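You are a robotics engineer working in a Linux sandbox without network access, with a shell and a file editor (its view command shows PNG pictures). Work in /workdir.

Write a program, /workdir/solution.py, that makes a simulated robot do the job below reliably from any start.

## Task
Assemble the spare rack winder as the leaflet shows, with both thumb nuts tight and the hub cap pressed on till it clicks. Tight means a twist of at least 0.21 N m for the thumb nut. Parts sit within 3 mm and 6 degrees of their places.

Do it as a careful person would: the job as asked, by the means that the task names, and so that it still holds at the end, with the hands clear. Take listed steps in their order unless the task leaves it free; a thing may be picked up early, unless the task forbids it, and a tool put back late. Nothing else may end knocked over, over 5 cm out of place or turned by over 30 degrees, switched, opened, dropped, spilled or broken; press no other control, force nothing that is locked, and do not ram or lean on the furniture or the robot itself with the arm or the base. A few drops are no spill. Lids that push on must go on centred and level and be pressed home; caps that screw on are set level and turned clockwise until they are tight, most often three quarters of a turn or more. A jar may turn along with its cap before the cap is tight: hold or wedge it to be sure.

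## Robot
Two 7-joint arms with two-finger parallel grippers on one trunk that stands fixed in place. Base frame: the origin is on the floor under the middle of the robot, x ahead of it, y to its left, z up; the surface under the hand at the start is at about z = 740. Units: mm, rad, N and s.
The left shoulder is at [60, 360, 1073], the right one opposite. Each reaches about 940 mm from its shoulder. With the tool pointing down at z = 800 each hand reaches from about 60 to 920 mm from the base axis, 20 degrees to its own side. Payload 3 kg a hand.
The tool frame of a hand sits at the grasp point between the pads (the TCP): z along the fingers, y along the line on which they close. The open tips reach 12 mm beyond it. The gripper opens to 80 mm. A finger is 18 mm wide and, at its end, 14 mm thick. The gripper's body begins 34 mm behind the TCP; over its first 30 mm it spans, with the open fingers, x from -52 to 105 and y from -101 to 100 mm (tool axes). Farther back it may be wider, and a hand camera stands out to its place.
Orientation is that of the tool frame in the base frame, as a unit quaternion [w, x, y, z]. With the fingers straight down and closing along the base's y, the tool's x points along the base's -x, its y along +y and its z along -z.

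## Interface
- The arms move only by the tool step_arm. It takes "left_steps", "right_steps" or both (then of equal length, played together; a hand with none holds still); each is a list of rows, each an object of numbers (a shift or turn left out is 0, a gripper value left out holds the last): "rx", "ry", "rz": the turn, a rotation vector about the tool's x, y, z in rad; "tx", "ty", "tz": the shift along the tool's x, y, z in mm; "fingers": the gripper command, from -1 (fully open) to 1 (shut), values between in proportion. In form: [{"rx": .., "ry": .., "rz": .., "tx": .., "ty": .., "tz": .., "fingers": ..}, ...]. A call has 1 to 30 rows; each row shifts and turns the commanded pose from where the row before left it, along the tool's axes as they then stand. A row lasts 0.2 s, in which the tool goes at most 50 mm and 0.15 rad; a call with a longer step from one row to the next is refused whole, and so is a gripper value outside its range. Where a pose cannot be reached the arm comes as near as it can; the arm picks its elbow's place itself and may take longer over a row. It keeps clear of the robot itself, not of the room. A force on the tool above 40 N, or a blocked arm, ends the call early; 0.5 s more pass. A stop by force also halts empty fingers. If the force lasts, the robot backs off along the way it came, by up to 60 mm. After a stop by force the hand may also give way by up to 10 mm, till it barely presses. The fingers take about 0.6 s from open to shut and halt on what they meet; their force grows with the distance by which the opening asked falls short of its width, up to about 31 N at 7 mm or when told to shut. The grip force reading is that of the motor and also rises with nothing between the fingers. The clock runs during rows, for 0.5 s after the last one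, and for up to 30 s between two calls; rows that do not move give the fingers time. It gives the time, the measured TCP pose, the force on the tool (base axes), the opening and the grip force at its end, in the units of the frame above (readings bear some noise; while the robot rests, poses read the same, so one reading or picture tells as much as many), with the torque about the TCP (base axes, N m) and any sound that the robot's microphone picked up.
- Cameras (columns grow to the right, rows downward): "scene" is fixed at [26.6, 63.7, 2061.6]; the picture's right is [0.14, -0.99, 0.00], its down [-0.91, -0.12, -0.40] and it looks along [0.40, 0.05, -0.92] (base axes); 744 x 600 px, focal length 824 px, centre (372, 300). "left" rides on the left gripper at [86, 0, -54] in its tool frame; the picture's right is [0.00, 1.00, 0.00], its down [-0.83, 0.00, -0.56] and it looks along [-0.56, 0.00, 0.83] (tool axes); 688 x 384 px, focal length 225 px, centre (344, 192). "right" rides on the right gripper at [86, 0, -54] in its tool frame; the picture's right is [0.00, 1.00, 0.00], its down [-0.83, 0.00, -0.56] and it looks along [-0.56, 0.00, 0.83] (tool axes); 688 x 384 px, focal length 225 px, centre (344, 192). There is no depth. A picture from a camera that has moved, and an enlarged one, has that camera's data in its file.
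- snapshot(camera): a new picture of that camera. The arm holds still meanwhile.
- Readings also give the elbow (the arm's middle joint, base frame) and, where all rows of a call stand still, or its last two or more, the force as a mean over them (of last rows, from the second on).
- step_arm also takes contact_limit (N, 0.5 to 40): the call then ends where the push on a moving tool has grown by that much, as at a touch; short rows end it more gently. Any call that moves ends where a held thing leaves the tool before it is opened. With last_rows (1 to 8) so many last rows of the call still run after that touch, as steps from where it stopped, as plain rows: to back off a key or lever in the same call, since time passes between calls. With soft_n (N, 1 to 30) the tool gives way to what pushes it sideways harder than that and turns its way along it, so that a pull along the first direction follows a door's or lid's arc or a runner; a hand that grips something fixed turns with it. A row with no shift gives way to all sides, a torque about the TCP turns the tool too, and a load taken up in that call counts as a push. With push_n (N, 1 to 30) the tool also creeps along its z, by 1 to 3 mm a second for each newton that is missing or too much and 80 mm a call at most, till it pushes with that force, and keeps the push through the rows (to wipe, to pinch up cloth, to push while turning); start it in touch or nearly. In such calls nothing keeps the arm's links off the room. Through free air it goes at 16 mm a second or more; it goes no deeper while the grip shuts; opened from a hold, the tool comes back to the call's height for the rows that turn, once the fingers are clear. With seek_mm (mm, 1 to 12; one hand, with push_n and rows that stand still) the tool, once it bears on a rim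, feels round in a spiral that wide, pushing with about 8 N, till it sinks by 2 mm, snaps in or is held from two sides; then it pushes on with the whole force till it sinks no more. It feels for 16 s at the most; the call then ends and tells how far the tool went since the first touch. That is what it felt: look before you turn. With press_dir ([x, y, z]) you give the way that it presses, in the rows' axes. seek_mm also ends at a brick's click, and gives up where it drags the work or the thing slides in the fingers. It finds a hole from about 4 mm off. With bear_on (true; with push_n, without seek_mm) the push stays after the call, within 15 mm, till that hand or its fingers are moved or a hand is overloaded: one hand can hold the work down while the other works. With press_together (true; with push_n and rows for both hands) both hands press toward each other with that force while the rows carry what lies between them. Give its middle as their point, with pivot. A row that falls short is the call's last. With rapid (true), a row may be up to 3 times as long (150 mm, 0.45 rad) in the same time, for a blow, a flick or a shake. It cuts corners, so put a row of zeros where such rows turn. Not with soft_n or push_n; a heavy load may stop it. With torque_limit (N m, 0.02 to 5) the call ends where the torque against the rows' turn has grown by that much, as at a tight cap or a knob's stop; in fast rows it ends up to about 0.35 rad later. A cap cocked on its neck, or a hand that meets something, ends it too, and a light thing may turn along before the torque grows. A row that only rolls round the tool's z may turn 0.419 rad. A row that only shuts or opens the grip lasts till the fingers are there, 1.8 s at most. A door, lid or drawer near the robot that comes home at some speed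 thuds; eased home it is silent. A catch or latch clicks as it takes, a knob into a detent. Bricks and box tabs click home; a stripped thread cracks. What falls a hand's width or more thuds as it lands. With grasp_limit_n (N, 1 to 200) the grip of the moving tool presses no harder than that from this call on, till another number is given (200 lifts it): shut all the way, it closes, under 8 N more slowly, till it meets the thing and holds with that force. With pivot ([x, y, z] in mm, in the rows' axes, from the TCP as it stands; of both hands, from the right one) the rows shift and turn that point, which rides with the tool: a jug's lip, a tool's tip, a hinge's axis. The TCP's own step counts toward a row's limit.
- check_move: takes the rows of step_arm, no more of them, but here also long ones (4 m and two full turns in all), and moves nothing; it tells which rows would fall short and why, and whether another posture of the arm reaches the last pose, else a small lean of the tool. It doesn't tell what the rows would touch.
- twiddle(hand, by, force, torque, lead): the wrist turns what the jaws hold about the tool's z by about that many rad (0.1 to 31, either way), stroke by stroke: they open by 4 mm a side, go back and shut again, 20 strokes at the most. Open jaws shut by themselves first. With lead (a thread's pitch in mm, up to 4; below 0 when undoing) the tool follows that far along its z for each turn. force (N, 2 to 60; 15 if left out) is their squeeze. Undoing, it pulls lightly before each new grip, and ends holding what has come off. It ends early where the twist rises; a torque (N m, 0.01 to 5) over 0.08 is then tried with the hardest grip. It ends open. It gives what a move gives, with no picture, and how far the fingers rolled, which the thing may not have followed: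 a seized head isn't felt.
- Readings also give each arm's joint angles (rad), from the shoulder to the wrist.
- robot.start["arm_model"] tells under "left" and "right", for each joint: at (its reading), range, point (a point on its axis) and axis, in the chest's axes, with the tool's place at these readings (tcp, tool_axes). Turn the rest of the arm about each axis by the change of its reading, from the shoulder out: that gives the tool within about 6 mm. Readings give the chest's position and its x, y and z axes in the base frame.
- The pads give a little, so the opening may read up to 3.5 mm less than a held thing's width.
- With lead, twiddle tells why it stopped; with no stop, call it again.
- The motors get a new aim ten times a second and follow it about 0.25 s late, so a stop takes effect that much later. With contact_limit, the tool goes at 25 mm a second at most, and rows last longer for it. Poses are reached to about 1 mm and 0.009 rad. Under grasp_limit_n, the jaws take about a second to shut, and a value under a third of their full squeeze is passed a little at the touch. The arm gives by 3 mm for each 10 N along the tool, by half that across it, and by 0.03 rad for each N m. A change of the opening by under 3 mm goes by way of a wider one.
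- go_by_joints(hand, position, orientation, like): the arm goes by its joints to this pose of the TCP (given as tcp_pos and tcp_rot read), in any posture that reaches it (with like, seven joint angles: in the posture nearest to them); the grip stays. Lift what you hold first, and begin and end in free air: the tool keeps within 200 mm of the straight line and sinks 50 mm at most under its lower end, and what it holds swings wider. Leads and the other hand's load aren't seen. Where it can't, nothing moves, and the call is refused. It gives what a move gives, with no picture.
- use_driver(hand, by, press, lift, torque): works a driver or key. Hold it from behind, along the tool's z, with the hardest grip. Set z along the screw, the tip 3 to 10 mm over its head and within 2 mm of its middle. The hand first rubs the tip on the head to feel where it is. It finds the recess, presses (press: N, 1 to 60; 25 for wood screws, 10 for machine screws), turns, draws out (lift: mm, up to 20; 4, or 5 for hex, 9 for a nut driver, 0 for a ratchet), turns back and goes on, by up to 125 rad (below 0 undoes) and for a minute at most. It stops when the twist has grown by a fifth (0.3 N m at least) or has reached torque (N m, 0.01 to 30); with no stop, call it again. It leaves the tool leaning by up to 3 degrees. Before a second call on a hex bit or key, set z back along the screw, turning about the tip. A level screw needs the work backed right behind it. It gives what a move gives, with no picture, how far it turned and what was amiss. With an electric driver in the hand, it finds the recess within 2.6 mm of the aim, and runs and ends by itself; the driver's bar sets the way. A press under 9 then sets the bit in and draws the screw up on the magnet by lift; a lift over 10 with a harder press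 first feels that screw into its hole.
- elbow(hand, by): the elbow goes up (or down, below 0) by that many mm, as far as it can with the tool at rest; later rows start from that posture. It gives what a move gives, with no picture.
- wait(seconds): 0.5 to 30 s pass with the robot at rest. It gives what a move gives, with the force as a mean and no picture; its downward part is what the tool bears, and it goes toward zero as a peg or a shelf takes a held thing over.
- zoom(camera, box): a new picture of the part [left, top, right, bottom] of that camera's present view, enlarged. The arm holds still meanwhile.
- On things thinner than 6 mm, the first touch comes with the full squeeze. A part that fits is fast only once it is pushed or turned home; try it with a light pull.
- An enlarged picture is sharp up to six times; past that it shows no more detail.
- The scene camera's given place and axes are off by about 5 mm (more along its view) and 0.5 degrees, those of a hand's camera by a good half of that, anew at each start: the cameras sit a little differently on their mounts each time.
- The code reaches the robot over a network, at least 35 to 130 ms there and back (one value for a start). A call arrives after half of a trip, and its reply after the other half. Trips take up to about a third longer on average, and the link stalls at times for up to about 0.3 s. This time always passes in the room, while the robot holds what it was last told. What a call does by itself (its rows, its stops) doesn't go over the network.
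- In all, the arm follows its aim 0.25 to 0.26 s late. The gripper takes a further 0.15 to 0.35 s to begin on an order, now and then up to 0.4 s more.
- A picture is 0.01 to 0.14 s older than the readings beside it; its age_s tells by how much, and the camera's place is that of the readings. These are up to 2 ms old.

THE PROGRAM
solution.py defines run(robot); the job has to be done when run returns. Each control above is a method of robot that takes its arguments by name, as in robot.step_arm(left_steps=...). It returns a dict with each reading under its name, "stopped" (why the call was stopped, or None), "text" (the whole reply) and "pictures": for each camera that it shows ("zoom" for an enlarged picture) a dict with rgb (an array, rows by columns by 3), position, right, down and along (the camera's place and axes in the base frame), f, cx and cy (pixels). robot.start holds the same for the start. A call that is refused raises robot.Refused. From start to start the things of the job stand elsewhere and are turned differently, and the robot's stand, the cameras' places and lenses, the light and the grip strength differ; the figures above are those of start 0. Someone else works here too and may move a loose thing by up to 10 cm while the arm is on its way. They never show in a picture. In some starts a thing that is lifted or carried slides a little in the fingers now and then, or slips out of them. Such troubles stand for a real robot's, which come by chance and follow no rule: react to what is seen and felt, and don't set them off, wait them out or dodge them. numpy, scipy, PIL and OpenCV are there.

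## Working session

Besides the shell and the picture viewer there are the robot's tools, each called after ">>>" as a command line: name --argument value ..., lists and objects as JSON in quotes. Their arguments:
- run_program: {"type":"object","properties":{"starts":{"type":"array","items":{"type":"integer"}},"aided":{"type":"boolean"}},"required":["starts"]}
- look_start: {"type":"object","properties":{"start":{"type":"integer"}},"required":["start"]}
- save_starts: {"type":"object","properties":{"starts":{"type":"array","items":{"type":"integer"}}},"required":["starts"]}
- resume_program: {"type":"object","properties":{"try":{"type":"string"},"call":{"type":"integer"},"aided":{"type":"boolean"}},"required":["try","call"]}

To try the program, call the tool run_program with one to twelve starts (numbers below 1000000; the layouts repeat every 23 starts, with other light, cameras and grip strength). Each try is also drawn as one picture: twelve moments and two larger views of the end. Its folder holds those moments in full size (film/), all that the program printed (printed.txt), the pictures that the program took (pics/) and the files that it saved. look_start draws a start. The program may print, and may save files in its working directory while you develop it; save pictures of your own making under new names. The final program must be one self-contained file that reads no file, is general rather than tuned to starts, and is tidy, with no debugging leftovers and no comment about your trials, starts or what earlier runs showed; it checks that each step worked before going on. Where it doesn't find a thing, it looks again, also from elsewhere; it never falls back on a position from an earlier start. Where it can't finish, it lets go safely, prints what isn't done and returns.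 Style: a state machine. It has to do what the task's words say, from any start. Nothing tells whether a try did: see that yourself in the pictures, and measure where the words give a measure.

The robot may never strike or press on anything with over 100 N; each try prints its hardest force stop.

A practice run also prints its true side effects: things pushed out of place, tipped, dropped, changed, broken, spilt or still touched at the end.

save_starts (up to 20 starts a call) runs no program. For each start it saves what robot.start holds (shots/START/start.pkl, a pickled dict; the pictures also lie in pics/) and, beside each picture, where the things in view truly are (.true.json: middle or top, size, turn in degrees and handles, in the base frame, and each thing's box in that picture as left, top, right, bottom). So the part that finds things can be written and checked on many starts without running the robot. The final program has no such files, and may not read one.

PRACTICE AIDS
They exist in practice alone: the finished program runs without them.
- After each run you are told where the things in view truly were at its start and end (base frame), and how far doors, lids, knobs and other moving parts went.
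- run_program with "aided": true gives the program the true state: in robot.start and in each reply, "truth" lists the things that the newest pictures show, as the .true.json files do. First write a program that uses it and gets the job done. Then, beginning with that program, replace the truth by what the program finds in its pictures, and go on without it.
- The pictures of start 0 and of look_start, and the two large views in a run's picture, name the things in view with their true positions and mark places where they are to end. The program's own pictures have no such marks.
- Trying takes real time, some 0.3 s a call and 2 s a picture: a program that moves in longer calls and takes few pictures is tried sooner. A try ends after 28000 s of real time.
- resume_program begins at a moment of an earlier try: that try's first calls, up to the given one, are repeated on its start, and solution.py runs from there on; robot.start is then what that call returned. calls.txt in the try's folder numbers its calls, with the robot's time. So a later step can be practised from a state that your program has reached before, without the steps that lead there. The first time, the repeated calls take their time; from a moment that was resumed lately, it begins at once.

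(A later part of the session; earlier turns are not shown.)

```bash
cd /workdir && ls runs/029_start329 runs/029_start313 && cat runs/029_start329/printed.txt | tail -30; cat runs/029_start313/printed.txt | tail; cat old/src_028/j_job.py
```

```text
runs/029_start313:
calls.txt
film
film.png
pics
printed.txt
solution.py

runs/029_start329:
calls.txt
film
film.png
pics
printed.txt
solution.py
In place: ratchet wheel on the shaft.
The pawl is pushed to where it can be gripped.
The pawl is not where it seemed to be.
The pawl is pushed to where it can be gripped.
The pawl is pushed to where it can be gripped.
The pawl is pushed to where it can be gripped.
The pawl is pushed to where it can be gripped.
The pawl is not where it seemed to be.
carry: the left arm was stopped: stopped in row 9 (left hand): the held thing left the tool; the commanded pose is now the measured one
The pawl has slipped out of the fingers.
The pawl on the pin does not show.
align: the hand met something on its way down
The pawl has slipped out of the fingers.
In place: pawl on the pin.
In place: wire drum on the axle.
In place: wire drum on the axle.
The large gear is pushed to where it can be gripped.
In place: large gear on the axle.
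In place: small gear on the shaft.
In place: spacer sleeve on the left stud.
In place: spacer sleeve on the right stud.
In place: pawl on the pin.
In place: cover plate on the sleeves.
The thumb nut did not go on.
In place: thumb nut on the left stud.
In place: thumb nut on the right stud.
In place: crank handle on the shaft.
In place: hub cap on the shaft.
In place: crank handle on the shaft.
In place: pawl on the pin.
Not done: wire drum on the axle.
Not done: large gear on the axle.
Not done: small gear on the shaft.
Not done: spacer sleeve on the left stud.
Not done: spacer sleeve on the right stud.
Not done: cover plate on the sleeves.
Not done: thumb nut on the left stud.
Not done: thumb nut on the right stud.
Not done: crank handle on the shaft.
Not done: hub cap on the shaft.
# --------------------------------------------------------------------------
# The state machine
# --------------------------------------------------------------------------

State = Enum("State", "FIND_PLATE CALIBRATE SURVEY CHOOSE INSPECT PLAN MAKE_ROOM GRASP CARRY ALIGN INSERT PRESS "
                      "RELEASE SET_DOWN CHECK SCREW TIGHTEN ADJUST RELOCATE ADVANCE RECOVER LET_GO FINISH DONE")
LOOK_ALIKES = {K_NUT: (K_NUT, K_SMALL), K_SMALL: (K_SMALL, K_NUT)}
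AIMED_TORQUE, TIGHT_TORQUE = 0.32, 0.25  # N m, with a margin over the 0.21 asked for
PRESS_FORCE = 28.0
STROKE = 124.0
PATIENCE = 150


class Job:
    """Each state is a method that does its work and returns the next state."""

    def __init__(self, robot):
        self.link = Link(robot)
        self.arms = [Arm(self.link, "left"), Arm(self.link, "right")]
        self.bench = Bench()
        self.agenda = list(AGENDA)
        self.done = set()       # steps that were seen to be right
        self.fastened = set()   # steps whose nut was felt tight, or whose cap was heard to click
        self.errands = []       # (step, kind) for each part that was moved for the sake of a step
        self.views = []         # views that are kept for the next state
        self.thing = self.grip = self.placing = self.way_out = self.trouble = None
        self.holding = self.clamped = self.relocated = self.surveyed = False
        self.begin_step()

    def begin_step(self):
        self.visits = dict.fromkeys(State, 0)
        self.shunned, self.refuted, self.pushed = [], [], []
        self.gate, self.slipped = 0, False

    @property
    def step(self):
        return self.agenda[0]

    def run(self, state=State.FIND_PLATE):
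        while state is not State.DONE:
            self.visits[state] += 1
            weary = sum(self.visits.values()) > PATIENCE or self.visits[State.SURVEY] > 10
            if weary and state not in (State.ADVANCE, State.FINISH):
                state = State.FINISH if self.visits[State.LET_GO] else State.LET_GO
                self.visits[State.LET_GO] += 1
            state = self.perform(state)
        for step in dict.fromkeys(AGENDA):
            if step not in self.done:
                print(f"Not done: {step}.")

    def perform(self, state):
        try:
            return getattr(self, state.name.lower())()
        except (Trouble, ArithmeticError, ValueError, IndexError, cv2.error) as trouble:
            print(f"{state.name.lower()}: {trouble}")
            self.trouble = trouble
            return State.DONE if state is State.FINISH else State.RECOVER

    # Helpers

    def use(self, arm):
        """Makes an arm the working one, with the other out of its way."""
        for other in self.arms:
            if other is not arm:
                self.arm = other
                other.park(self.bench.chart())
        self.arm = arm
        if arm.is_wound() and not self.holding:
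            arm.park(self.bench.chart())
            arm.unwind()
        return arm

    def arms_in_turn(self):
        for arm in sorted(self.arms, key=lambda arm: arm is not self.arm):
            yield self.use(arm)

    def handier_arm(self, point):
        return self.use(min(self.arms, key=lambda arm: max(arm.stretch(hand_down(point)), 660) - (arm is self.arm)))

    def handiest(self, options):
        """Grasps, cheapest first, with a little more cost for a change of arms."""
        return sorted((grasp._replace(cost=grasp.cost + 5 * (grasp.arm is not self.arm)) for grasp in options),
                      key=by_cost)

    def snapshot_from(self, tool, held=()):
        """A whole picture from a pose, or from the nearest one that is safe and within reach."""
        arm, chart = self.arm, self.bench.chart()
        while arm.stretch(tool) > 690:
            tool = pose(20 * unit((arm.shoulder - tool[:3, 3]) * (1, 1, 0))) @ tool
        arm.travel(arm.above(tool, chart, FULLY_OPEN), chart, None if held else FULLY_OPEN)
        return arm.snapshot([(shape, arm.tool @ where) for shape, where in held])

    def view_of(self, body, margin, slant, earlier=(), others=(), apart=35):
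        """An enlarged view of a body from a good viewpoint."""
        (shape, where), chart = body, self.bench.chart()
        point = apply(where, shape.centre)
        radius = np.linalg.norm((apply(where, shape.corners) - point)[:, :2], axis=1).max() + 4
        self.arm.travel(self.arm.viewpoint(point, radius, chart, slant, earlier, apart), chart, FULLY_OPEN)
        return self.arm.look(shape, where, margin, others)

    def watch_plate(self, others=()):
        """Brings the wall plate's pose up to date. Tells whether it was seen, now or just before from elsewhere."""
        view = self.arm.look(PLATE, self.bench.plate, 8, self.bench.bodies()[1:] + list(others))
        where, match = follow_plate(self.bench.plate, [view])
        seen = match > 0.3 and not is_hidden(PLATE, where, view)
        if seen:
            self.bench.plate = where
        known, self.relocated = seen or self.relocated, False
        return known

    def watch_held(self):
        """Brings the held part's pose in the hand up to date."""
        arm, kind = self.arm, self.step.kind
        if abs(arm.opening - self.grip.hold.width + 1) > 5:
            raise Trouble(f"the {kind.name} is no longer in the fingers")
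        view = arm.look(kind.shape, arm.tool @ self.grip.held, 25 if kind is K_CRANK else 12)
        self.thing = follow_held(kind, self.grip, view)
        self.carry_as(inverse(arm.tool) @ self.thing.where)

    def carry_as(self, held):
        self.grip = self.grip._replace(held=held)
        self.arm.load = apply(held, self.step.kind.shape.sample)

    def glance(self):
        """The chosen thing as it shows from where the hand is."""
        return follow_loose(self.thing, self.arm.look(*self.thing.body, 10, self.bench.screens(self.thing)))

    def hover(self, tool, opening):
        """Travels to straight above a pose."""
        chart = self.bench.chart()
        self.arm.travel(self.arm.above(tool, chart, opening, 25), chart, opening)

    def come_down(self, tool, limit):
        """Comes down to a pose from straight above; tells whether it got there without a touch of so many newtons."""
        arm = self.arm
        arm.settle(raised(tool, arm.tool[2, 3] - tool[2, 3]))
        arm.lower(arm.tool[2, 3] - tool[2, 3], limit)
        return arm.tool[2, 3] <= tool[2, 3] + 3

    def close_on(self, tool, grasp):
        """Comes down on a part, or beside it and slides in, and grips it; tells whether it is held as it should be."""
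        arm, opening = self.arm, self.arm.opening
        self.clamped = True
        if not self.come_down(pose(grasp.entry) @ tool, 6):
            return False
        self.way_out = arm.tool if grasp.entry.any() else None
        if grasp.entry.any() and arm.go(pose(-grasp.entry) @ arm.tool, stride=4, contact_limit=5):
            return False
        arm.grip(0)
        if -5 < arm.opening - grasp.hold.width < 3:
            return True
        arm.grip(opening)
        return False

    def slide_out(self):
        """Goes back the way that the hand slid in, if it did."""
        way_out, self.way_out = self.way_out, None
        if way_out is not None:
            self.arm.go(raised(self.arm.tool, 1.5 * self.holding))
            self.arm.go(raised(way_out, 1.5 * self.holding), stride=4, contact_limit=10)

    def withdraw(self, opening):
        """Opens the fingers and takes the hand clear of everything: back from the part if it leans, then up."""
        arm, chart = self.arm, self.bench.chart()
        if arm.opening < opening - 2:
            arm.grip(opening)
        self.slide_out()
        if self.clamped and tilt_of(-arm.tool[:3, 2]) > 28:
            back = arm.tool @ shift(z=-22)
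            arm.go(raised(back, max(chart.under_hand(arm, back, TIGHT), 0)), stride=8)
        arm.load, self.holding, self.clamped = np.zeros((0, 3)), False, False
        arm.rise(arm.above(arm.tool, chart, opening, 20)[2, 3] - arm.tool[2, 3])

    def way(self, start, tool, opening, chart):
        """The poses on the way from a start over the bench and down to a tool pose."""
        return self.arm.route(start, tool, chart, opening) + [tool]

    def run_errand(self, thing):
        """Puts the moving of a loose thing ahead of the present step."""
        print(f"The {thing.kind.name} is moved to a free spot first.")
        self.errands.append((self.step, thing.kind))
        self.agenda.insert(0, Errand(thing))
        self.begin_step()
        return State.CHOOSE

    def movable_near(self, point):
        """The loose things near a point that may yet be moved for the sake of the present step."""
        if isinstance(self.step, Errand):
            return []
        return [thing for thing in self.bench.neighbours(point, 140)
                if thing is not self.thing and (self.step, thing.kind) not in self.errands]

    # Getting to know the bench

    def find_plate(self):
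        """Looks down on the middle of the bench with both hands, from other places each time."""
        offset = 45 * turn(EZ, 140 * self.visits[State.FIND_PLATE])[:3, 0] * (self.visits[State.FIND_PLATE] > 1)
        self.bench.plate, self.views = None, []
        for arm in self.arms_in_turn():
            views = [self.snapshot_from(hand_down(offset + (560, y * arm.side, 960))) for y in (270, 90)]
            arm.camera.learn_wood(views)
            self.views += views
        scan = Scan(self.views)
        plates = [plate for plate in sightings(K_PLATE, K_PLATE.rests[0], scan, out_of_reach()) if plate.likeness > 0.5]
        if not plates:
            return State.FIND_PLATE
        self.bench.plate = lying_flat(likeliest(plates).where)
        self.bench.adopt(scan)
        return State.CALIBRATE

    def calibrate(self):
        """Fits both cameras' mounts on the wall plate, trying it both ways round."""
        plate, cameras = self.bench.plate, [arm.camera for arm in self.arms]
        views = [view for view in self.views if view.shows(apply(plate, PLATE.sample)).mean() > 0.6]
        for _ in self.arms_in_turn():
            own = []
            for _ in range(3):
                own.append(self.view_of((PLATE, plate), 15, 38, own, apart=42))
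            views += own
        given, results = [camera.mount for camera in cameras], []
        for start in (plate, plate @ turn(EZ, 180)):
            where = calibrate(PLATE, start, views, (10, 10, 8, 8, 6, 6, 4, 4, 3, 2, 1.5, 1, 1, 0.7))
            matches = [agreement(PLATE, where, [view]) for view in views]
            results.append((np.mean(matches), min(matches), where, [camera.mount for camera in cameras]))
            for camera, mount in zip(cameras, given):
                camera.mount = mount
        mean, worst, self.bench.plate, mounts = max(results, key=by_cost)
        self.views = []
        if mean < 0.45 or worst < 0.25:
            return State.FIND_PLATE
        for camera, mount in zip(cameras, mounts):
            camera.mount, camera.calibrated = mount, True
        return State.SURVEY

    def survey(self):
        """Sweeps the bench with both cameras and recognises the parts that are still needed."""
        bench, again = self.bench, self.visits[State.SURVEY] - 1
        x, y = bench.plate[:2, 3] + (15, 50) * turn(EZ, 140 * again)[:2, 0] * (again > 0)
        near = [hand_down((min(x - 110, 520), y, 945), pitch=25)] * 3
        far = [hand_down((x + 50, y, 935))] * 3
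        views = []
        for arm in self.arms_in_turn():
            own = [self.snapshot_from(shift(y=arm.side * out) @ tool)
                   for tool, out in zip(far + near, (110, 340, 560, 560, 340, 110))]
            arm.camera.learn_wood(own)
            views += own
        for view in views:
            view.blockers += bench.winder()[1:]
        scan, wanted = Scan(views), [step.kind for step in set(AGENDA) - set(bench.mounted)]
        taken = scan.furniture & ~footprint(PLATE, bench.plate, 30) | out_of_reach()
        for shape, where in bench.winder()[1:] * (again % 2 == 0) + [thing.body for thing in self.refuted]:
            taken |= footprint(shape, where)
        self.refuted = self.refuted[-2:] * (again % 3 != 2)
        bench.loose = recognise(wanted, scan, taken, bench.loose)
        bench.adopt(scan)
        self.surveyed = len(bench.loose) == len(wanted) or again > 0
        return State.CHOOSE

    def relocate(self):
        """Looks for the wall plate from higher up and from both sides, since it does not show where it was."""
        bench, arm, views = self.bench, self.arm, []
        arm.rise(TABLE + 200 - arm.tool[2, 3])
        middle = arm.tool if self.holding else hand_down(bench.plate[:3, 3] + (-90, 0, 220))
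        for sideways in (-70, 70):
            tool = pose(sideways * unit(middle[:3, 1] * (1, 1, 0))) @ middle
            held = [(self.step.kind.plain, self.grip.held)] if self.holding else []
            views.append(self.snapshot_from(tool, held))
        where, _ = follow_plate(bench.plate, views, span=120)
        for view in views:
            view.blockers += [(step.kind.plain, where @ place) for step, place in bench.mounted.items()]
< truncated lines 327-437 >
...ere
            arm.go(pose(-min(gone, nudge.gap) * direction) @ arm.tool)
        self.withdraw(0)
        return State.INSPECT

    def grasp(self):
        """Checks from above that the part is still there, then grips and lifts it."""
        bench, arm, grip, thing = self.bench, self.arm, self.grip, self.thing
        self.hover(pose(grip.entry) @ grip.tool, grip.opening)
        seen = self.glance()
        if seen.likeness < 0.5 and self.visits[State.GRASP] % 3:
            print(f"The {thing.kind.name} does not show under the hand.")
            return State.INSPECT
        where = seen.where if seen.likeness >= 0.5 else thing.where
        tool = pose((where @ inverse(grip.held))[:3, 3], grip.tool[:3, :3])
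        if not self.close_on(tool, grip):
            print(f"The fingers did not close on the {thing.kind.name}.")
            self.shunned.append(grip)
            self.withdraw(0)
            return State.INSPECT
        bench.loose.remove(thing)
        held = inverse(arm.tool) @ where
        self.carry_as(shift(y=-apply(held, grip.hold.point)[1]) @ held)
        self.holding, self.clamped = True, False
        self.slide_out()
        arm.rise(arm.above(arm.tool, bench.chart(), arm.opening, 40)[2, 3] - arm.tool[2, 3])
        return State.CARRY

    def carry(self):
        """Sees how the part lies in the fingers and takes it over its post, or else over a free spot."""
        bench, arm, step = self.bench, self.arm, self.step
        self.watch_held()
        chart, grip = bench.chart(), self.grip._replace(tool=arm.tool)
        for find in (lambda: mountings(grip, step, bench.plate, chart) * (self.gate >= 0),
                     lambda: set_downs(grip, step.kind, bench.free_spots(self.arms, chart), chart)):
            for self.placing in sorted(find(), key=by_cost)[:8]:
                if arm.can_follow(self.way(arm.tool, self.placing.tool, arm.opening, chart)):
                    arm.travel(arm.above(self.placing.tool, chart, arm.opening, 20), chart)
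                    self.gate = 0
                    return State.ALIGN if self.placing.step else State.SET_DOWN
        raise Stuck(f"there is nowhere to put the {step.kind.name}")

    def set_down(self):
        """Lowers the held part onto the bench, to be taken again in a better way."""
        arm = self.arm
        self.watch_held()
        arm.lower(arm.tool[2, 3] - self.placing.tool[2, 3] + 1, 4)
        self.thing = Thing(self.step.kind, arm.tool @ self.grip.held)
        self.bench.loose.append(self.thing)
        self.clamped = True
        self.withdraw(release_opening(self.grip.hold) + 6)
        self.thing.where = at_rest(self.thing.kind, self.thing.where)
        self.shunned = []
        return State.ADVANCE if isinstance(self.step, Errand) else State.INSPECT

    # Putting it on

    def align(self):
        """Brings the part's bore just over the next tip, by sight of the part and of the wall plate."""
        bench, arm, step = self.bench, self.arm, self.step
        self.watch_held()
        if not self.watch_plate([self.thing.body]) and self.gate == 0:
            return State.RELOCATE
        part = self.thing.where
        goal = raised(bench.plate @ step.place @ turn(EZ, self.placing.spin), step.gates[self.gate] + 3 - step.seat)
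        correction = swing(part[:3, 2], EZ)
        spin = 0 if step.kind.round else wrap(heading(goal[:3, 0]) - heading((correction @ part)[:3, 0]))
        tilt = angle_between(part[:3, 2], EZ)
        if tilt > 8 or abs(spin) > 10 or np.linalg.norm((goal - part)[:2, 3]) > 15:
            return State.CARRY
        if tilt < (1 if step.kind is K_COVER else 2):
            correction = np.eye(4)
        tool = pose(goal[:3, 3]) @ turn(EZ, spin) @ correction @ pose(-part[:3, 3]) @ arm.tool
        height = arm.tool[2, 3] - tool[2, 3]
        if height > 12:
            arm.go(raised(tool, height))
            if arm.lower(height, 6):
                raise Trouble("the hand met something on its way down")
        arm.settle(tool)
        return State.INSERT

    def insert(self):
        """Lowers the part over the tip. If it lands on the tip, the hand looks, feels round and looks again."""
        arm, step, tip = self.arm, self.step, TABLE + self.step.gates[self.gate]

        def bottom():
            return (arm.tool @ self.grip.held)[2, 3]

        def centred(slack):
            self.watch_held()
            self.watch_plate([self.thing.body])
            return step.offset(self.bench.plate, self.thing.where) < slack

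        last = self.gate == len(step.gates) - 1
        aim = (self.placing.tool @ self.grip.held)[2, 3] if last else TABLE + step.gates[self.gate + 1] + 4
        aim += 2.7 * (step is CAP_STEP)
        engaged, on = max(tip - 8, aim + 2.5), True
        if arm.lower(bottom() - aim, 10):
            on = centred(3)
            if on and bottom() > engaged:
                arm.seek()
                arm.rise(aim - bottom() if step.kind is not K_NUT else 0)
                on = centred(5)
            on = on and bottom() < engaged
        if arm.opening < self.grip.hold.width - 6:
            raise Trouble(f"the {step.kind.name} is no longer in the fingers")
        if not on:
            print(f"The {step.kind.name} did not go on.")
            arm.rise(tip + 10 - bottom())
            self.gate = -1 if self.visits[State.INSERT] % 5 == 0 else self.gate
            return State.CARRY if self.gate < 0 else State.ALIGN
        if not last:
            self.gate += 1
            return State.ALIGN
        self.bench.mounted[step] = inverse(self.bench.plate) @ arm.tool @ self.grip.held
        arm.load, self.holding, self.clamped = np.zeros((0, 3)), False, True
        return State.PRESS if step is CAP_STEP else State.RELEASE

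    def press(self):
        """Presses the gripped cap down, a millimetre at a time, until it is heard to click."""
        arm, rest = self.arm, self.arm.read("force")[2]
        for _ in range(20):
            arm.go(raised(arm.tool, -1))
            if re.search(r"heard:.*(snap|click)", self.link.now["text"]):
                self.fastened.add(self.step)
                break
            if arm.read("force")[2] > PRESS_FORCE + min(rest, 0) + 3 * (self.visits[State.PRESS] - 1):
                break
        return State.RELEASE

    def release(self):
        self.withdraw(release_opening(self.grip.hold))
        return State.CHECK

    def check(self):
        """Measures by sight where the step's part sits, and decides what it still needs."""
        bench, step, views = self.bench, self.step, []
        low = bench.plate @ step.place @ turn(EZ, heading(bench.mounted[step][:3, 0]) - (step.spin or 0))
        self.handier_arm(low[:3, 3])
        for slant in (40, 30, 50):
            views.append(self.view_of((step.kind.plain, low), 22, slant, views, bench.winder(without=[step])))
            if len(views) == 1 and not self.watch_plate():
                return State.RELOCATE
            seen = follow_mounted(step, bench.plate, views)
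            place = inverse(bench.plate) @ seen.where
            high = place[2, 3] - step.seat
            askew = 0 if step.spin is None else wrap(heading(place[:3, 0]) - step.spin)
            expected = step.kind is K_NUT and step not in self.fastened or high < 1.8
            if seen.likeness > 0.4 and (expected or len(views) > 1):
                break
        if seen.likeness < (0.33 if self.slipped else 0.22):
            print(f"The {step} does not show.")
            if step in self.done:
                return State.ADVANCE
            del bench.mounted[step]
            return State.SURVEY
        bench.mounted[step] = place
        self.done.discard(step)
        if step.kind is K_NUT:
            return State.ADVANCE if step in self.fastened and high < 1.8 else State.SCREW
        awkward = self.visits[State.ADJUST] >= 3 or step is PAWL_STEP and COVER_STEP in bench.mounted
        slack = 4.5 if awkward else 3
        if high > 1.8 or abs(askew) > slack or step is CAP_STEP and step not in self.fastened:
            return State.ADJUST
        return State.ADVANCE

    def adjust(self):
        """Grips the part on its post, turns it toward its place (a round one just a little), and pushes it down."""
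        bench, step = self.bench, self.step
        place, chart = bench.mounted[step], bench.chart()
        angle = 13.0 if step.spin is None else np.clip(wrap(step.spin - heading(place[:3, 0])), -95, 95)
        sweep = about((bench.plate @ place)[:3, 3], turns(EZ, np.linspace(0, angle, int(abs(angle) / 5) + 2)))
        for grasp in self.handiest(turning_grasps(self.arms, step, sweep, bench, self.shunned))[:8]:
            arm = self.use(grasp.arm)
            if arm.can_follow(self.way(arm.tool, grasp.tool, grasp.opening, chart) + list(sweep @ grasp.tool)):
                break
        else:
            raise Stuck(f"there is no way to take hold of the {step}")
        self.grip = grasp
        self.hover(pose(grasp.entry) @ grasp.tool, grasp.opening)
        if not self.close_on(grasp.tool, grasp):
            self.shunned.append(grasp)
            self.withdraw(0)
            return State.CHECK
        if step is CAP_STEP:
            return State.PRESS
        arm.play(rows_through(sweep @ arm.tool, 10, 0.1) + [PAUSE], contact_limit=8)
        if place[2, 3] > step.seat + 1.8:
            room = -bench.chart([step]).lift(arm, sweep[-1] @ grasp.tool, finger_points(grasp.opening), TIGHT)
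            arm.lower(min(place[2, 3] - step.seat + 1, room), 10)
        bench.mounted[step] = place @ turn(EZ, angle)
        return State.RELEASE

    # The thumb nuts

    def over_nut(self, yaw):
        nut = self.bench.plate @ self.bench.mounted[self.step]
        hold = HOLDS[K_NUT][0]
        return hand_down(nut[:3, 3] + (hold.at + hold.depth) * EZ, heading(self.bench.plate[:3, 0]) + yaw)

    def screw(self):
        """Runs the nut down its stud, stroke by stroke, till it resists. The fingers stay clear of the shaft."""
        bench, step, hold = self.bench, self.step, HOLDS[K_NUT][0]
        self.fastened.discard(step)
        strokes = [(arm.strain(np.array([self.over_nut(middle + a) for a in (STROKE / 2, 0, -STROKE / 2)])).sum()
                    + 5 * (arm is not self.arm), arm, middle) for arm in self.arms for middle in (0, 180)]
        cost, arm, middle = min(strokes, key=by_cost)
        if cost == np.inf:
            raise Stuck(f"the {step} is out of reach")
        self.use(arm)
        first, opening = middle + STROKE / 2, hold.width + 13
        self.grip = Grasp(0, arm, self.over_nut(first), opening, hold, 0, None)
        self.hover(self.over_nut(first), opening)
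        if not self.watch_plate():
            return State.RELOCATE
        if not self.close_on(self.over_nut(first), self.grip):
            return State.RELEASE
        for stroke in range(36):
            height = bench.mounted[step][2, 3]
            count = 6 if height > step.seat + 1.3 else 12
            rows = [{"rz": float(np.radians(STROKE) / count), "tz": 0.43 / count}] * count
            push = [{"tz": 1.0}] * int(height > THREAD_START - 1)
            resisted = arm.play([fingers_row(0)] + push + rows, torque_limit=0.12)
            back = np.radians(arm.twist(arm.tool) - arm.twist(self.over_nut(first)))
            count = int(abs(back) / 0.37) + 1
            rows = [{"rz": float(back / count)}] * count + [{"tz": -1.0}] * len(push)
            arm.play([fingers_row(opening)] + rows + [PAUSE])
            bench.mounted[step] = raised(bench.mounted[step], -0.43)
            if resisted or stroke % 2 == 0:
                self.watch_nut()
                arm.settle(self.over_nut(first))
            if resisted:
                return State.TIGHTEN
        raise Trouble(f"the {step} does not run down")

    def watch_nut(self):
        bench, step = self.bench, self.step
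        if not self.watch_plate():
            raise Trouble("the wall plate is not where it was")
        view = self.arm.look(NUT, bench.plate @ bench.mounted[step], 8)
        height = (inverse(bench.plate) @ follow_mounted(step, bench.plate, [view]).where)[2, 3]
        expected = bench.mounted[step][2, 3]
        bench.mounted[step] = raised(step.place, np.clip(height, expected - 1, expected + 1.5) - step.seat)

    def tighten(self):
        """Turns on in small steps, reading the twist at the wrist. The pads slip over the nut's lobes at last."""
        arm, torques, peak = self.arm, [], 0.0
        arm.grip(0)
        while peak < AIMED_TORQUE and len(torques) < 45:
            arm.play([{"rz": 0.04}])
            torques.append(arm.read("wrist_torque")[2])
            peak = max(peak, sum(torques[-3:]) / 3)
        if peak > TIGHT_TORQUE:
            self.fastened.add(self.step)
        return State.RELEASE

    # Going on, and what to do about trouble

    def advance(self):
        step = self.agenda.pop(0)
        if step in AGENDA and step not in self.done:
            print(f"In place: {step}.")
            self.done.add(step)
        self.begin_step()
        return State.CHOOSE if self.agenda else State.FINISH

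    def recover(self):
        """Gets the hand clear, and works out from the fingers whether a part is still held."""
        bench, arm, step = self.bench, self.arm, self.step
        self.link.call("wait", seconds=1)
        if self.holding and arm.opening < self.grip.hold.width - 6:
            print(f"The {step.kind.name} has slipped out of the fingers.")
            self.holding, self.slipped, self.surveyed = False, True, False
            if step.offset(bench.plate, arm.tool @ self.grip.held) < 15:
                bench.mounted[step] = step.place
        if self.holding:
            arm.rise(arm.above(arm.tool, bench.chart(), arm.opening, 25)[2, 3] - arm.tool[2, 3])
        else:
            self.withdraw(release_opening(self.grip.hold) if self.clamped else 0)
        if isinstance(self.trouble, Stuck):
            self.trouble = None
            arm.unwind()
        if self.holding:
            return State.CARRY
        if isinstance(step, Errand) and self.visits[State.RECOVER] > 1:
            return State.ADVANCE
        return State.CHOOSE if arm.camera.calibrated else State.FIND_PLATE

    def let_go(self):
        """Gives up: a held part is put on the bench, and the hand is taken clear."""
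        if self.holding:
            self.gate = -1
            if self.carry() is State.SET_DOWN:
                self.set_down()
        else:
            self.withdraw(release_opening(self.grip.hold) if self.clamped else 0)
        return State.ADVANCE if isinstance(self.step, Errand) and not self.holding else State.FINISH

    def finish(self):
        if self.holding:
            self.arm.lower(self.arm.tool[2, 3] - TABLE, 4)
            self.withdraw(release_opening(self.grip.hold))
        self.use(self.arm).park(self.bench.chart())
        return State.DONE


def run(robot):
    Job(robot).run()
```

```bash
cd /workdir && cat old/src_028/h_plan.py
```

```text
# --------------------------------------------------------------------------
# The leaflet, and the planning of grasps
# --------------------------------------------------------------------------

class Step:
    """A part goes over a post to a height on the wall plate, turned to a spin where that matters.

    Its gates are the heights of the tips that its bores must pass on the way down.
    """

    def __init__(self, kind, post, seat, spin=None, gates=None):
        self.kind, self.post, self.spin = kind, post, spin
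        x, y, _, tip = POSTS.get(post, (0, 0, 0, 0))
        self.place, self.gates = shift(x, y, seat) @ turn(EZ, spin or 0), gates or [tip]
        self.seat = seat

    def __str__(self):
        return f"{self.kind.name} on the {self.post}"

    def offset(self, plate, where):
        """How far to the side of its place a part is."""
        return np.linalg.norm((where - plate @ self.place)[:2, 3])

    def preference(self, plate, thing):
        """Of two alike parts, the one on the side of the post is taken."""
        return apply(inverse(plate), thing.centre)[0] * self.place[0, 3]

    def bodies(self, plate):
        """What the step adds to the winder."""
        return [(self.kind.plain, plate @ self.place)]


class Errand:
    """A part that is in the way, or soon will be out of reach, is only moved to a free spot of the bench."""

    def __init__(self, thing):
        self.kind, self.origin = thing.kind, thing.centre

    def __str__(self):
        return f"{self.kind.name} to a free spot"

    def offset(self, plate, where):
        return np.inf

    def preference(self, plate, thing):
        return -np.linalg.norm(thing.centre - self.origin)

    def bodies(self, plate):
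        return []


PAWL_STEP, CRANK_STEP = Step(K_PAWL, "pin", 8, spin=160), Step(K_CRANK, "shaft", 63.3, spin=40)
COVER_STEP, CAP_STEP = Step(K_COVER, "sleeves", 55.3, spin=0, gates=[104, 76.5]), Step(K_CAP, "shaft", 94)
# A step that comes up a second time is checked again: later work may have turned the part.
AGENDA = [Step(K_RATCHET, "shaft", 8), PAWL_STEP, Step(K_DRUM, "axle", 8), Step(K_DRUM, "axle", 22),
          Step(K_LARGE, "axle", 36), Step(K_SMALL, "shaft", 34),
          Step(K_SLEEVE, "left stud", 8), Step(K_SLEEVE, "right stud", 8), PAWL_STEP, COVER_STEP,
          Step(K_NUT, "left stud", 63.3), Step(K_NUT, "right stud", 63.3), CRANK_STEP, CAP_STEP, CRANK_STEP, PAWL_STEP]
THREAD_START = 71.0


class Hold:
    """A way to hold a part: across a width, on a stretch (span) of the z axis of a frame on the part.

    The point `at` on that line lies `depth` beyond the TCP. The fingers must stay off the solids to `avoid`.
    A square hold closes along the frame's y, any other from all round. A firm one bears a push on the bore.
    """

    def __init__(self, width, span, at, depth, avoid=(), frame=np.eye(4), square=False, most_lean=180, firm=True,
                 cost=0):
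        self.width, self.span, self.at, self.depth, self.avoid = width, span, at, depth, avoid
        self.frame, self.square, self.most_lean, self.firm, self.cost = frame, square, most_lean, firm, cost
        self.point = apply(frame, at * EZ)


HOLDS = {
    K_RATCHET: [Hold(15.8, (10, 26), 19, 5, avoid=[0]), Hold(30, (0, 10), 6, 8, cost=40)],
    K_PAWL: [Hold(13.9, (0, 20), 14, 8, avoid=[1]),
             Hold(19.8, (-3, 20), 2, 8, frame=shift(z=10) @ turn(EY, 90) @ turn(EZ, 90), square=True, cost=60)],
    K_DRUM: [Hold(54, (0, 14), 7, 7)],
    K_LARGE: [Hold(24, (8, 18), 14.5, 7.5, avoid=[0]), Hold(67, (0, 8), 5, 9, cost=50)],
    K_SMALL: [Hold(23.5, (0, 20), 12, 6)],
    K_SLEEVE: [Hold(17.8, (0, 47), 38, 5)],
    K_COVER: [Hold(44, (0, 8), 4, 6, frame=shift(x), square=True, most_lean=31, cost=abs(x) / 5) for x in (0, -10, 10)]
             + [Hold(44, (0, 8), 4, 2, frame=shift(x), square=True, firm=False, cost=30) for x in range(-72, 73, 18)],
    K_NUT: [Hold(27, (5, 15), 10.5, 7)],
    K_CRANK: [Hold(20, (0, 30), 24, 7, square=True, most_lean=19),
              Hold(18, (36, 68), 52, 4, avoid=[1], frame=shift(80), firm=False, cost=25),
              Hold(20, (0, 30), 12, 4, avoid=[1], cost=35),
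              Hold(8, (20, 66), 43, 7, avoid=[0, 2], frame=shift(z=26) @ turn(EY, 90) @ turn(EZ, 90),
                   square=True, cost=60)],
    K_CAP: [Hold(20.8, (0, 13), 7.5, 8)],
}
RELEASE_GAP = 5

# `held` is the part's pose in the tool frame. The hand comes down beside `tool` by `entry`, and slides in.
Grasp = namedtuple("Grasp", "cost arm tool opening hold lean held entry", defaults=[np.zeros(3)])
# Where the tool lets go, and the step that this serves, or None on the bench.
Placing = namedtuple("Placing", "cost tool step spin")


def approaches(frame, hold):
    """Tool poses from above for a hold on the z of a frame, with their leans from that axis and their slides."""
    spins = (0, 180) if hold.square else heading(frame[2]) + np.arange(0, 360, 15)
    leans = [lean for lean in range(-174, 181, 6) if abs(lean) <= hold.most_lean]
    slides = (0, 2) if frame[2, 2] > 0.98 else (-9, -4, 0, 2, 4, 6, 8, 10)
    tools = (frame @ np.array([shift(z=hold.at + slide) for slide in slides])[:, None, None] @ turns(EZ, spins)[:, None]
             @ turns(EY, 180 + np.array(leans)) @ shift(z=-hold.depth)).reshape(-1, 4, 4)
    keep = (tilt_of(-tools[:, :3, 2]) < 52) & (np.abs(tools[:, 2, 1]) < 0.3)
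    slides, _, leans = lattice(slides, spins, leans)[keep].T
    return tools[keep], leans, slides


def purchase(hold, tools):
    """The length of the hold's line that lies well within the pads, for tool poses in the hold's frame."""
    line = np.arange(hold.span[0] + 0.25, hold.span[1], 0.5)[:, None] * EZ
    x, _, z = np.moveaxis((line - tools[:, None, :3, 3]) @ tools[:, :3, :3], -1, 0)
    return 0.5 * ((np.abs(x) < 7.8) & (z > -9) & (z < 10.8)).sum(-1)


def fouls(kind, where, hold, tool, opening):
    """Whether the fingers would meet another portion of the part, coming down or closing."""
    coming = [apply(raised(tool, height), finger_points(opening)) for height in (0, 7, 14)]
    points = apply(inverse(where), np.vstack(coming + [apply(tool, finger_points(hold.width))]))
    solids = [kind.plain.solids[k] for k in hold.avoid]
    return any((points @ solid.planes[:, :3].T + solid.planes[:, 3]).max(1).min() < 1.2 for solid in solids)


def kinship(grasp, other):
    """1 for a grasp that turns the same hand much as another does, and 1 more if the fingertips stand much alike."""
    tips, others = (apply(g.tool, lattice([0], (-g.opening / 2 - 7, g.opening / 2 + 7), [8])) for g in (grasp, other))
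    apart = min(np.linalg.norm(tips - pair, axis=1).max() for pair in (others, others[::-1]))
    return int(grasp.arm is other.arm and turn_between(grasp.tool, other.tool) < 25) + int(apart < 20)


def grasps(arms, thing, chart, around, shunned=(), least_purchase=4):
    """The grasps on a thing, cheapest first; `around` is the chart without it. Shunned grasps went wrong before."""
    kind, found = thing.kind, []
    flips = [np.eye(4)] + [about(kind.shape.centre, turn(EX, 180))] * kind.reversible
    for arm, flip, hold, gap in itertools.product(arms, flips, HOLDS[kind], (8, 4.5)):
        where, opening = thing.where @ flip, min(hold.width + 2 * gap, FULLY_OPEN)
        if kind.reversible and where[2, 2] < -0.5:
            continue
        frame, fingers = where @ hold.frame, finger_points(opening)
        tools, leans, slides = approaches(frame, hold)
        keep = arm.strain(tools) < np.inf
        tools, leans, slides = tools[keep], leans[keep], slides[keep]
        lift = np.maximum(around.under_fingers(tools, fingers, TIGHT), chart.under_hand(arm, tools, TIGHT)).clip(0)
        tools = raised(tools, lift)
        length = purchase(hold, inverse(frame) @ tools)
        cost = (hold.cost + 4 * (8 - gap) + 0.5 * np.abs(leans) * (not hold.square or frame[2, 2] > 0.5)
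                + 0.7 * np.abs(slides) + lift + 4 * np.maximum(9 - length, 0) + 50 * np.abs(tools[:, 2, 1])
                + arm.strain(tools) + around.crowding(arm, tools, fingers))
        for k in np.flatnonzero((length >= least_purchase) & (cost < np.inf)):
            if not (hold.avoid and fouls(kind, where, hold, tools[k], opening)):
                grasp = Grasp(cost[k], arm, tools[k], opening, hold, leans[k], inverse(tools[k]) @ where)
                found.append(grasp._replace(cost=grasp.cost + 35 * sum(kinship(grasp, other) for other in shunned)))
    return sorted(found, key=by_cost)


def sliding_grasps(arms, thing, ground, bodies, shunned):
    """Grasps under an overhang. The hand slides in and out on the level, square to the line on which it closes."""
    chart, cavern, found = Chart(ground, bodies), Cavern(ground, bodies), []
    for grasp in grasps(arms, thing, Cavern(ground, bodies + [thing.body]), cavern, shunned, 2.5)[:300]:
        fingers, load = finger_points(grasp.opening), apply(grasp.held, thing.kind.shape.sample)
        for side in (1, -1):
            entries = np.arange(0, 61, 5)[:, None] * side * unit(np.cross(grasp.tool[:3, 1], EZ))
            tools = np.array([pose(entry) @ grasp.tool for entry in entries])
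            passable = np.logical_and.accumulate(cavern.lift(grasp.arm, tools, fingers, TIGHT) < 0.1)
            outside = chart.lift(grasp.arm, tools, fingers, TIGHT) < 0.1
            outside &= chart.overlap(carried(tools, load), 5) < 6
            found += [grasp._replace(cost=grasp.cost + np.linalg.norm(entry), entry=entry)
                      for entry in entries[passable & outside][:1]]
    return sorted(found, key=by_cost)


def turning_grasps(arms, step, sweep, bench, shunned):
    """Grasps on a step's mounted part from which the hand can follow a sweep of turns about the post."""
    thing, bodies, found = Thing(step.kind, bench.plate @ bench.mounted[step]), bench.bodies([step]), []
    around = Chart(bench.ground, bodies)
    options = grasps(arms, thing, bench.chart(), around, shunned)
    if not options:
        around, options = Cavern(bench.ground, bodies), sliding_grasps(arms, thing, bench.ground, bodies, shunned)
    capped = step is CRANK_STEP and CAP_STEP in bench.mounted
    for grasp in distinct([grasp for grasp in options if grasp.hold.point[0] > 60 or not capped], 15)[:400]:
        arm, tools = grasp.arm, sweep @ grasp.tool
        cost, lift = grasp.cost + arm.strain(tools).max(), around.lift(arm, tools, finger_points(grasp.opening), TIGHT)
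        if cost < np.inf and lift.max() < 0.5 and np.ptp(arm.twist(tools)) < 180:
            found.append(grasp._replace(cost=cost))
    return found


def hardship(arms, thing, bench, without=(), more=()):
    """The cost of the cheapest grasp on a thing, were some things gone and more bodies there."""
    chart, around = (bench.chart(without, list(more) + own) for own in ([thing.body], []))
    return min((grasp.cost for grasp in grasps(arms, thing, chart, around)), default=np.inf)


def is_under(thing, bodies):
    """Whether the thing would catch on one of the bodies when lifted."""
    points = apply(thing.where, thing.kind.plain.sample)
    return np.mean(Chart(np.zeros(MAP_SIZE, np.float32), bodies).heights[cells(points)] > points[:, 2] + 3) > 0.02


def release_opening(hold):
    return min(hold.width + 2 * RELEASE_GAP, FULLY_OPEN)


def is_hooked(grasp, kind):
    """Whether the crank, held upright, has its arm over a finger, which would lift it again on the way up."""
    return kind is K_CRANK and fouls(kind, np.eye(4), grasp.hold, inverse(grasp.held), release_opening(grasp.hold))


def mountings(grasp, step, plate, chart):
    """Ways to put the grasped part on its post. It is let go as low as the hand can come."""
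    arm, kind, fingers = grasp.arm, step.kind, finger_points(release_opening(grasp.hold))
    unfit = not grasp.hold.firm or is_hooked(grasp, kind) or kind is K_CAP and abs(grasp.lean) > 19
    if unfit or isinstance(step, Errand):
        return []
    spins = np.arange(-165, 181, 15) if kind.round or kind is K_CRANK else np.zeros(1)
    tools = plate @ step.place @ turns(EZ, spins) @ inverse(grasp.held)
    strain = np.maximum(arm.strain(tools), arm.strain(raised(tools, step.gates[0] + 25 - step.seat)))
    spins, tools, strain = (values[strain < np.inf] for values in (spins, tools, strain))
    least = {K_NUT: THREAD_START - 1.5 - step.seat}.get(kind, 0)
    most = {K_NUT: least + 2, K_CAP: 0}.get(kind, step.gates[-1] - 8 - step.seat)
    lift = np.maximum(chart.lift(arm, tools, fingers, TIGHT), least)
    easy = np.clip(chart.lift(arm, tools, fingers, EASY), lift, np.minimum(lift + 8, most))
    tools = raised(tools, easy)
    cost = strain + 0.25 * easy + 2 * chart.crowding(arm, tools, fingers)
    cost += 0.03 * np.abs(arm.twist(tools) - arm.twist(grasp.tool))
    if kind is K_CRANK:
        cost += 0.1 * np.abs(spins) + 25 * (spins != 0)
    return [Placing(cost[k], tools[k], step, spins[k]) for k in np.flatnonzero(lift <= most)]


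def at_rest(kind, part):
    """Where a part comes to lie when it is let go: a flat one that leans tips upright over its lowest corner."""
    if not (kind.flat and 30 < tilt_of(part[:3, 2]) < 86):
        return part
    corners = apply(part, kind.shape.corners)
    return about(corners[corners[:, 2].argmin()], swing(part[:3, 2], EZ)) @ part


@functools.lru_cache(None)
def attitudes(kind):
    """The ways that the hand may be turned to put a part on the bench."""
    rolls = turns(EY, (0, -kind.stoop, kind.stoop) if kind.stoop else [0])
    return np.array([turn(EZ, yaw + 90) @ roll @ hand_down((0, 0, 0), -90, pitch)
                     for yaw in range(0, 360, 30) for roll in rolls for pitch in range(-60, 61, 6)])


def unrest(grasp, kind):
    """For each attitude, a cost for how the part would lie: upright if it can be, else on its side.

    A flat part is rather leant so far that it tips upright.
    """
    hands = attitudes(kind)
    parts = hands @ grasp.held
    tilt, askew = tilt_of(parts[:, :3, 2]), tilt_of((parts @ turn(EY, -kind.stoop))[:, :3, 2])
    if kind.reversible:
        askew = np.minimum(askew, 180 - askew)
    aside = np.abs(tilt - 90)
    if kind.flat:
        aside = np.where(tilt < (86 if kind.long else 103), np.abs(tilt - 45), 110 + 2 * (180 - tilt))
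    stands = (askew < (22 if kind.stoop else 86)) & (not is_hooked(grasp, kind))
    return np.minimum(np.where(stands, 2 * askew, np.inf), 90 + aside + 200 * np.abs(hands[:, 2, 1]))


def set_downs(grasp, kind, spots, chart):
    """Ways to put the grasped part on free spots of the bench, if possible not just as it lay before."""
    arm, fingers, found = grasp.arm, finger_points(release_opening(grasp.hold)), []
    parts = attitudes(kind) @ grasp.held
    rests = np.array([at_rest(kind, part) for part in parts])
    foot = carried(rests, kind.shape.centre[None])[:, 0]
    foot[:, 2] = carried(parts, kind.shape.corners)[..., 2].min(-1)
    before = Thing(kind, grasp.tool @ grasp.held)
    unturned = parts[:, :3, 2] @ before.where[:3, 2] > 0.7
    for spot in spots:
        tools = attitudes(kind).copy()
        tools[:, :3, 3] = spot - foot
        blocked = chart.overlap(carried(rests, kind.shape.sample) + (spot - foot)[:, None], 14) > 1
        lift = np.maximum(chart.lift(arm, tools, fingers, TIGHT), 0) + 100 * blocked
        tools = raised(tools, lift)
        cost = unrest(grasp, kind) + 5 * lift + arm.strain(tools) + chart.crowding(arm, tools, fingers)
        cost += 0.03 * np.abs(arm.twist(tools) - arm.twist(grasp.tool))
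        cost += 40 * (unturned & (parts[:, 2, 2] < 0.5)) * (np.linalg.norm((spot - before.centre)[:2]) < 40)
        found += [Placing(cost[k], tools[k], None, 0) for k in np.flatnonzero((cost < np.inf) & (lift < 15))]
    return found


def distinct(options, sector):
    """The cheapest grasp for each arm, hold, lean and sector of the last joint."""
    groups = {}
    for grasp in options:
        groups.setdefault((grasp.arm, grasp.hold, grasp.lean, (grasp.arm.twist(grasp.tool) + 180) // sector), grasp)
    return list(groups.values())


def plans(arms, thing, options, step, bench):
    """(cost, grasp, placing), cheapest first: straight onto the post, or to the bench for a better grasp."""
    chart, detour = bench.chart(without=[thing]), 80
    found = sorted(((grasp.cost + placing.cost, grasp, placing)
                    for grasp in distinct(options, 60 if step.kind.round else 10)[:400]
                    for placing in mountings(grasp, step, bench.plate, chart)), key=by_cost)
    while found and found[0][0] < options[0].cost + detour:
        yield found.pop(0)
    spots = bench.free_spots(arms, chart)[:1]
    promising = sorted(distinct(options, 120), key=lambda grasp: grasp.cost + unrest(grasp, step.kind).min())[:60]
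    found += [(grasp.cost + placing.cost + detour, grasp, placing) for grasp in promising
              for placing in sorted(set_downs(grasp, step.kind, spots, chart), key=by_cost)[:4]]
    yield from sorted(found, key=by_cost)


# The shut fingers come down at `tool` and go along `way`. They meet the thing after a `gap`, or with none, drag it.
Nudge = namedtuple("Nudge", "cost arm tool way gap")


def leeway(thing, direction, around):
    """How far, up to 70 mm, a thing can slide before it runs into something."""
    lengths = np.arange(0, 71, 5)
    points = apply(thing.where, thing.kind.plain.sample) + lengths[:, None, None] * direction
    buried = np.clip(around.heights[cells(points)] - points[..., 2] - 2, 0, 20).mean(1)
    return lengths[np.maximum.accumulate(buried) < buried[0] + 0.4][-1]


def contacts(thing, direction, tips):
    """(cost, gap, tool positions) to push a thing from behind or drag it by its top, for hands with those tips."""
    lowest = tips[..., 2].min(1)
    points = apply(thing.where, thing.kind.plain.points) - thing.centre
    lane = points[np.abs(points @ np.cross(EZ, direction)) < 14]
    bottom, top = lane[:, 2].min(), lane[:, 2].max()
    for height in np.arange(bottom + 3, top - 2.5, 4)[:6]:
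        rear = (lane[lane[:, 2] > height - 1] @ direction).min()
        front = np.where(tips[..., 2] - lowest[:, None] <= top - height, tips @ direction, -np.inf).max(1)
        yield 0.5 * (height - bottom), 4, (rear - front - 4)[:, None] * direction + (height - lowest)[:, None] * EZ
    if thing.kind.flat and abs(thing.where[2, 2]) > 0.97:
        ends = np.array([points[points[:, 2] < low + 1].mean(0) for points, low in zip(tips, lowest)])
        for x in (0, -30, 30, -60, 60) if thing.kind.long else [0]:
            yield 20 + abs(x) / 2, 0, x * thing.where[:3, 0] + (top + 2) * EZ - ends


def pushes(arm, thing, direction, length, chart, around):
    """The best way for an arm to move a thing in a direction, as a list of one or none."""
    hands = np.array([swing(EZ, turn(EZ, side)[:3, :3] @ turn(EY, lean)[:3, 2]) @ hand_down((0, 0, 0), yaw)
                      for lean in (0, 16, 28, 40) for side in range(0, 360, 30 if lean else 360)
                      for yaw in range(0, 360, 30)])
    hands = hands[arm.strain(pose(thing.centre) @ hands) < np.inf]
    fingers, found = finger_points(0), []
    for extra, gap, positions in contacts(thing, direction, carried(hands, fingers)) if len(hands) else ():
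        tools = hands.copy()
        tools[:, :3, 3] = thing.centre + positions
        cost = extra + arm.strain(tools) + 30 * np.abs(tools[:, 2, 1])
        cost[chart.under_hand(arm, tools, TIGHT) > 0] = np.inf
        for gone in np.linspace(0, length + gap, 6):
            tools, cost = tools[cost < np.inf], cost[cost < np.inf]
            along = pose(gone * direction) @ tools
            cost += np.where(around.lift(arm, along, fingers, TIGHT) > 0, np.inf, 0.1 * arm.strain(along))
        found += [Nudge(c, arm, tool, (length + gap) * direction, gap) for c, tool in zip(cost, tools) if c < np.inf]
    return sorted(found, key=by_cost)[:1]


def nudges(arms, thing, bench, tried):
    """Ways to push a thing to where it is easier to take, cheapest first; `tried` are earlier directions."""
    chart, around, found = bench.chart(), bench.chart(without=[thing]), []
    aim = (bench.free_spots(arms, chart) + [bench.plate[:3, 3] - 150 * EX])[0]
    for direction in turns(EZ, range(0, 360, 30))[:, :3, 0]:
        room = leeway(thing, direction, around)
        for length in (room, room / 2):
            options = [n for arm in arms if length >= 15 for n in pushes(arm, thing, direction, length, chart, around)]
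            if options:
                there = Thing(thing.kind, pose(length * direction) @ thing.where)
                cost = min(hardship(arms, there, bench, without=[thing]), 200)
                cost += 0.4 * np.linalg.norm(there.centre - aim) + 30 * sum(way @ direction > 0.8 for way in tried)
                found += [nudge._replace(cost=nudge.cost + cost) for nudge in options]
                break
    return sorted(found, key=by_cost)
```

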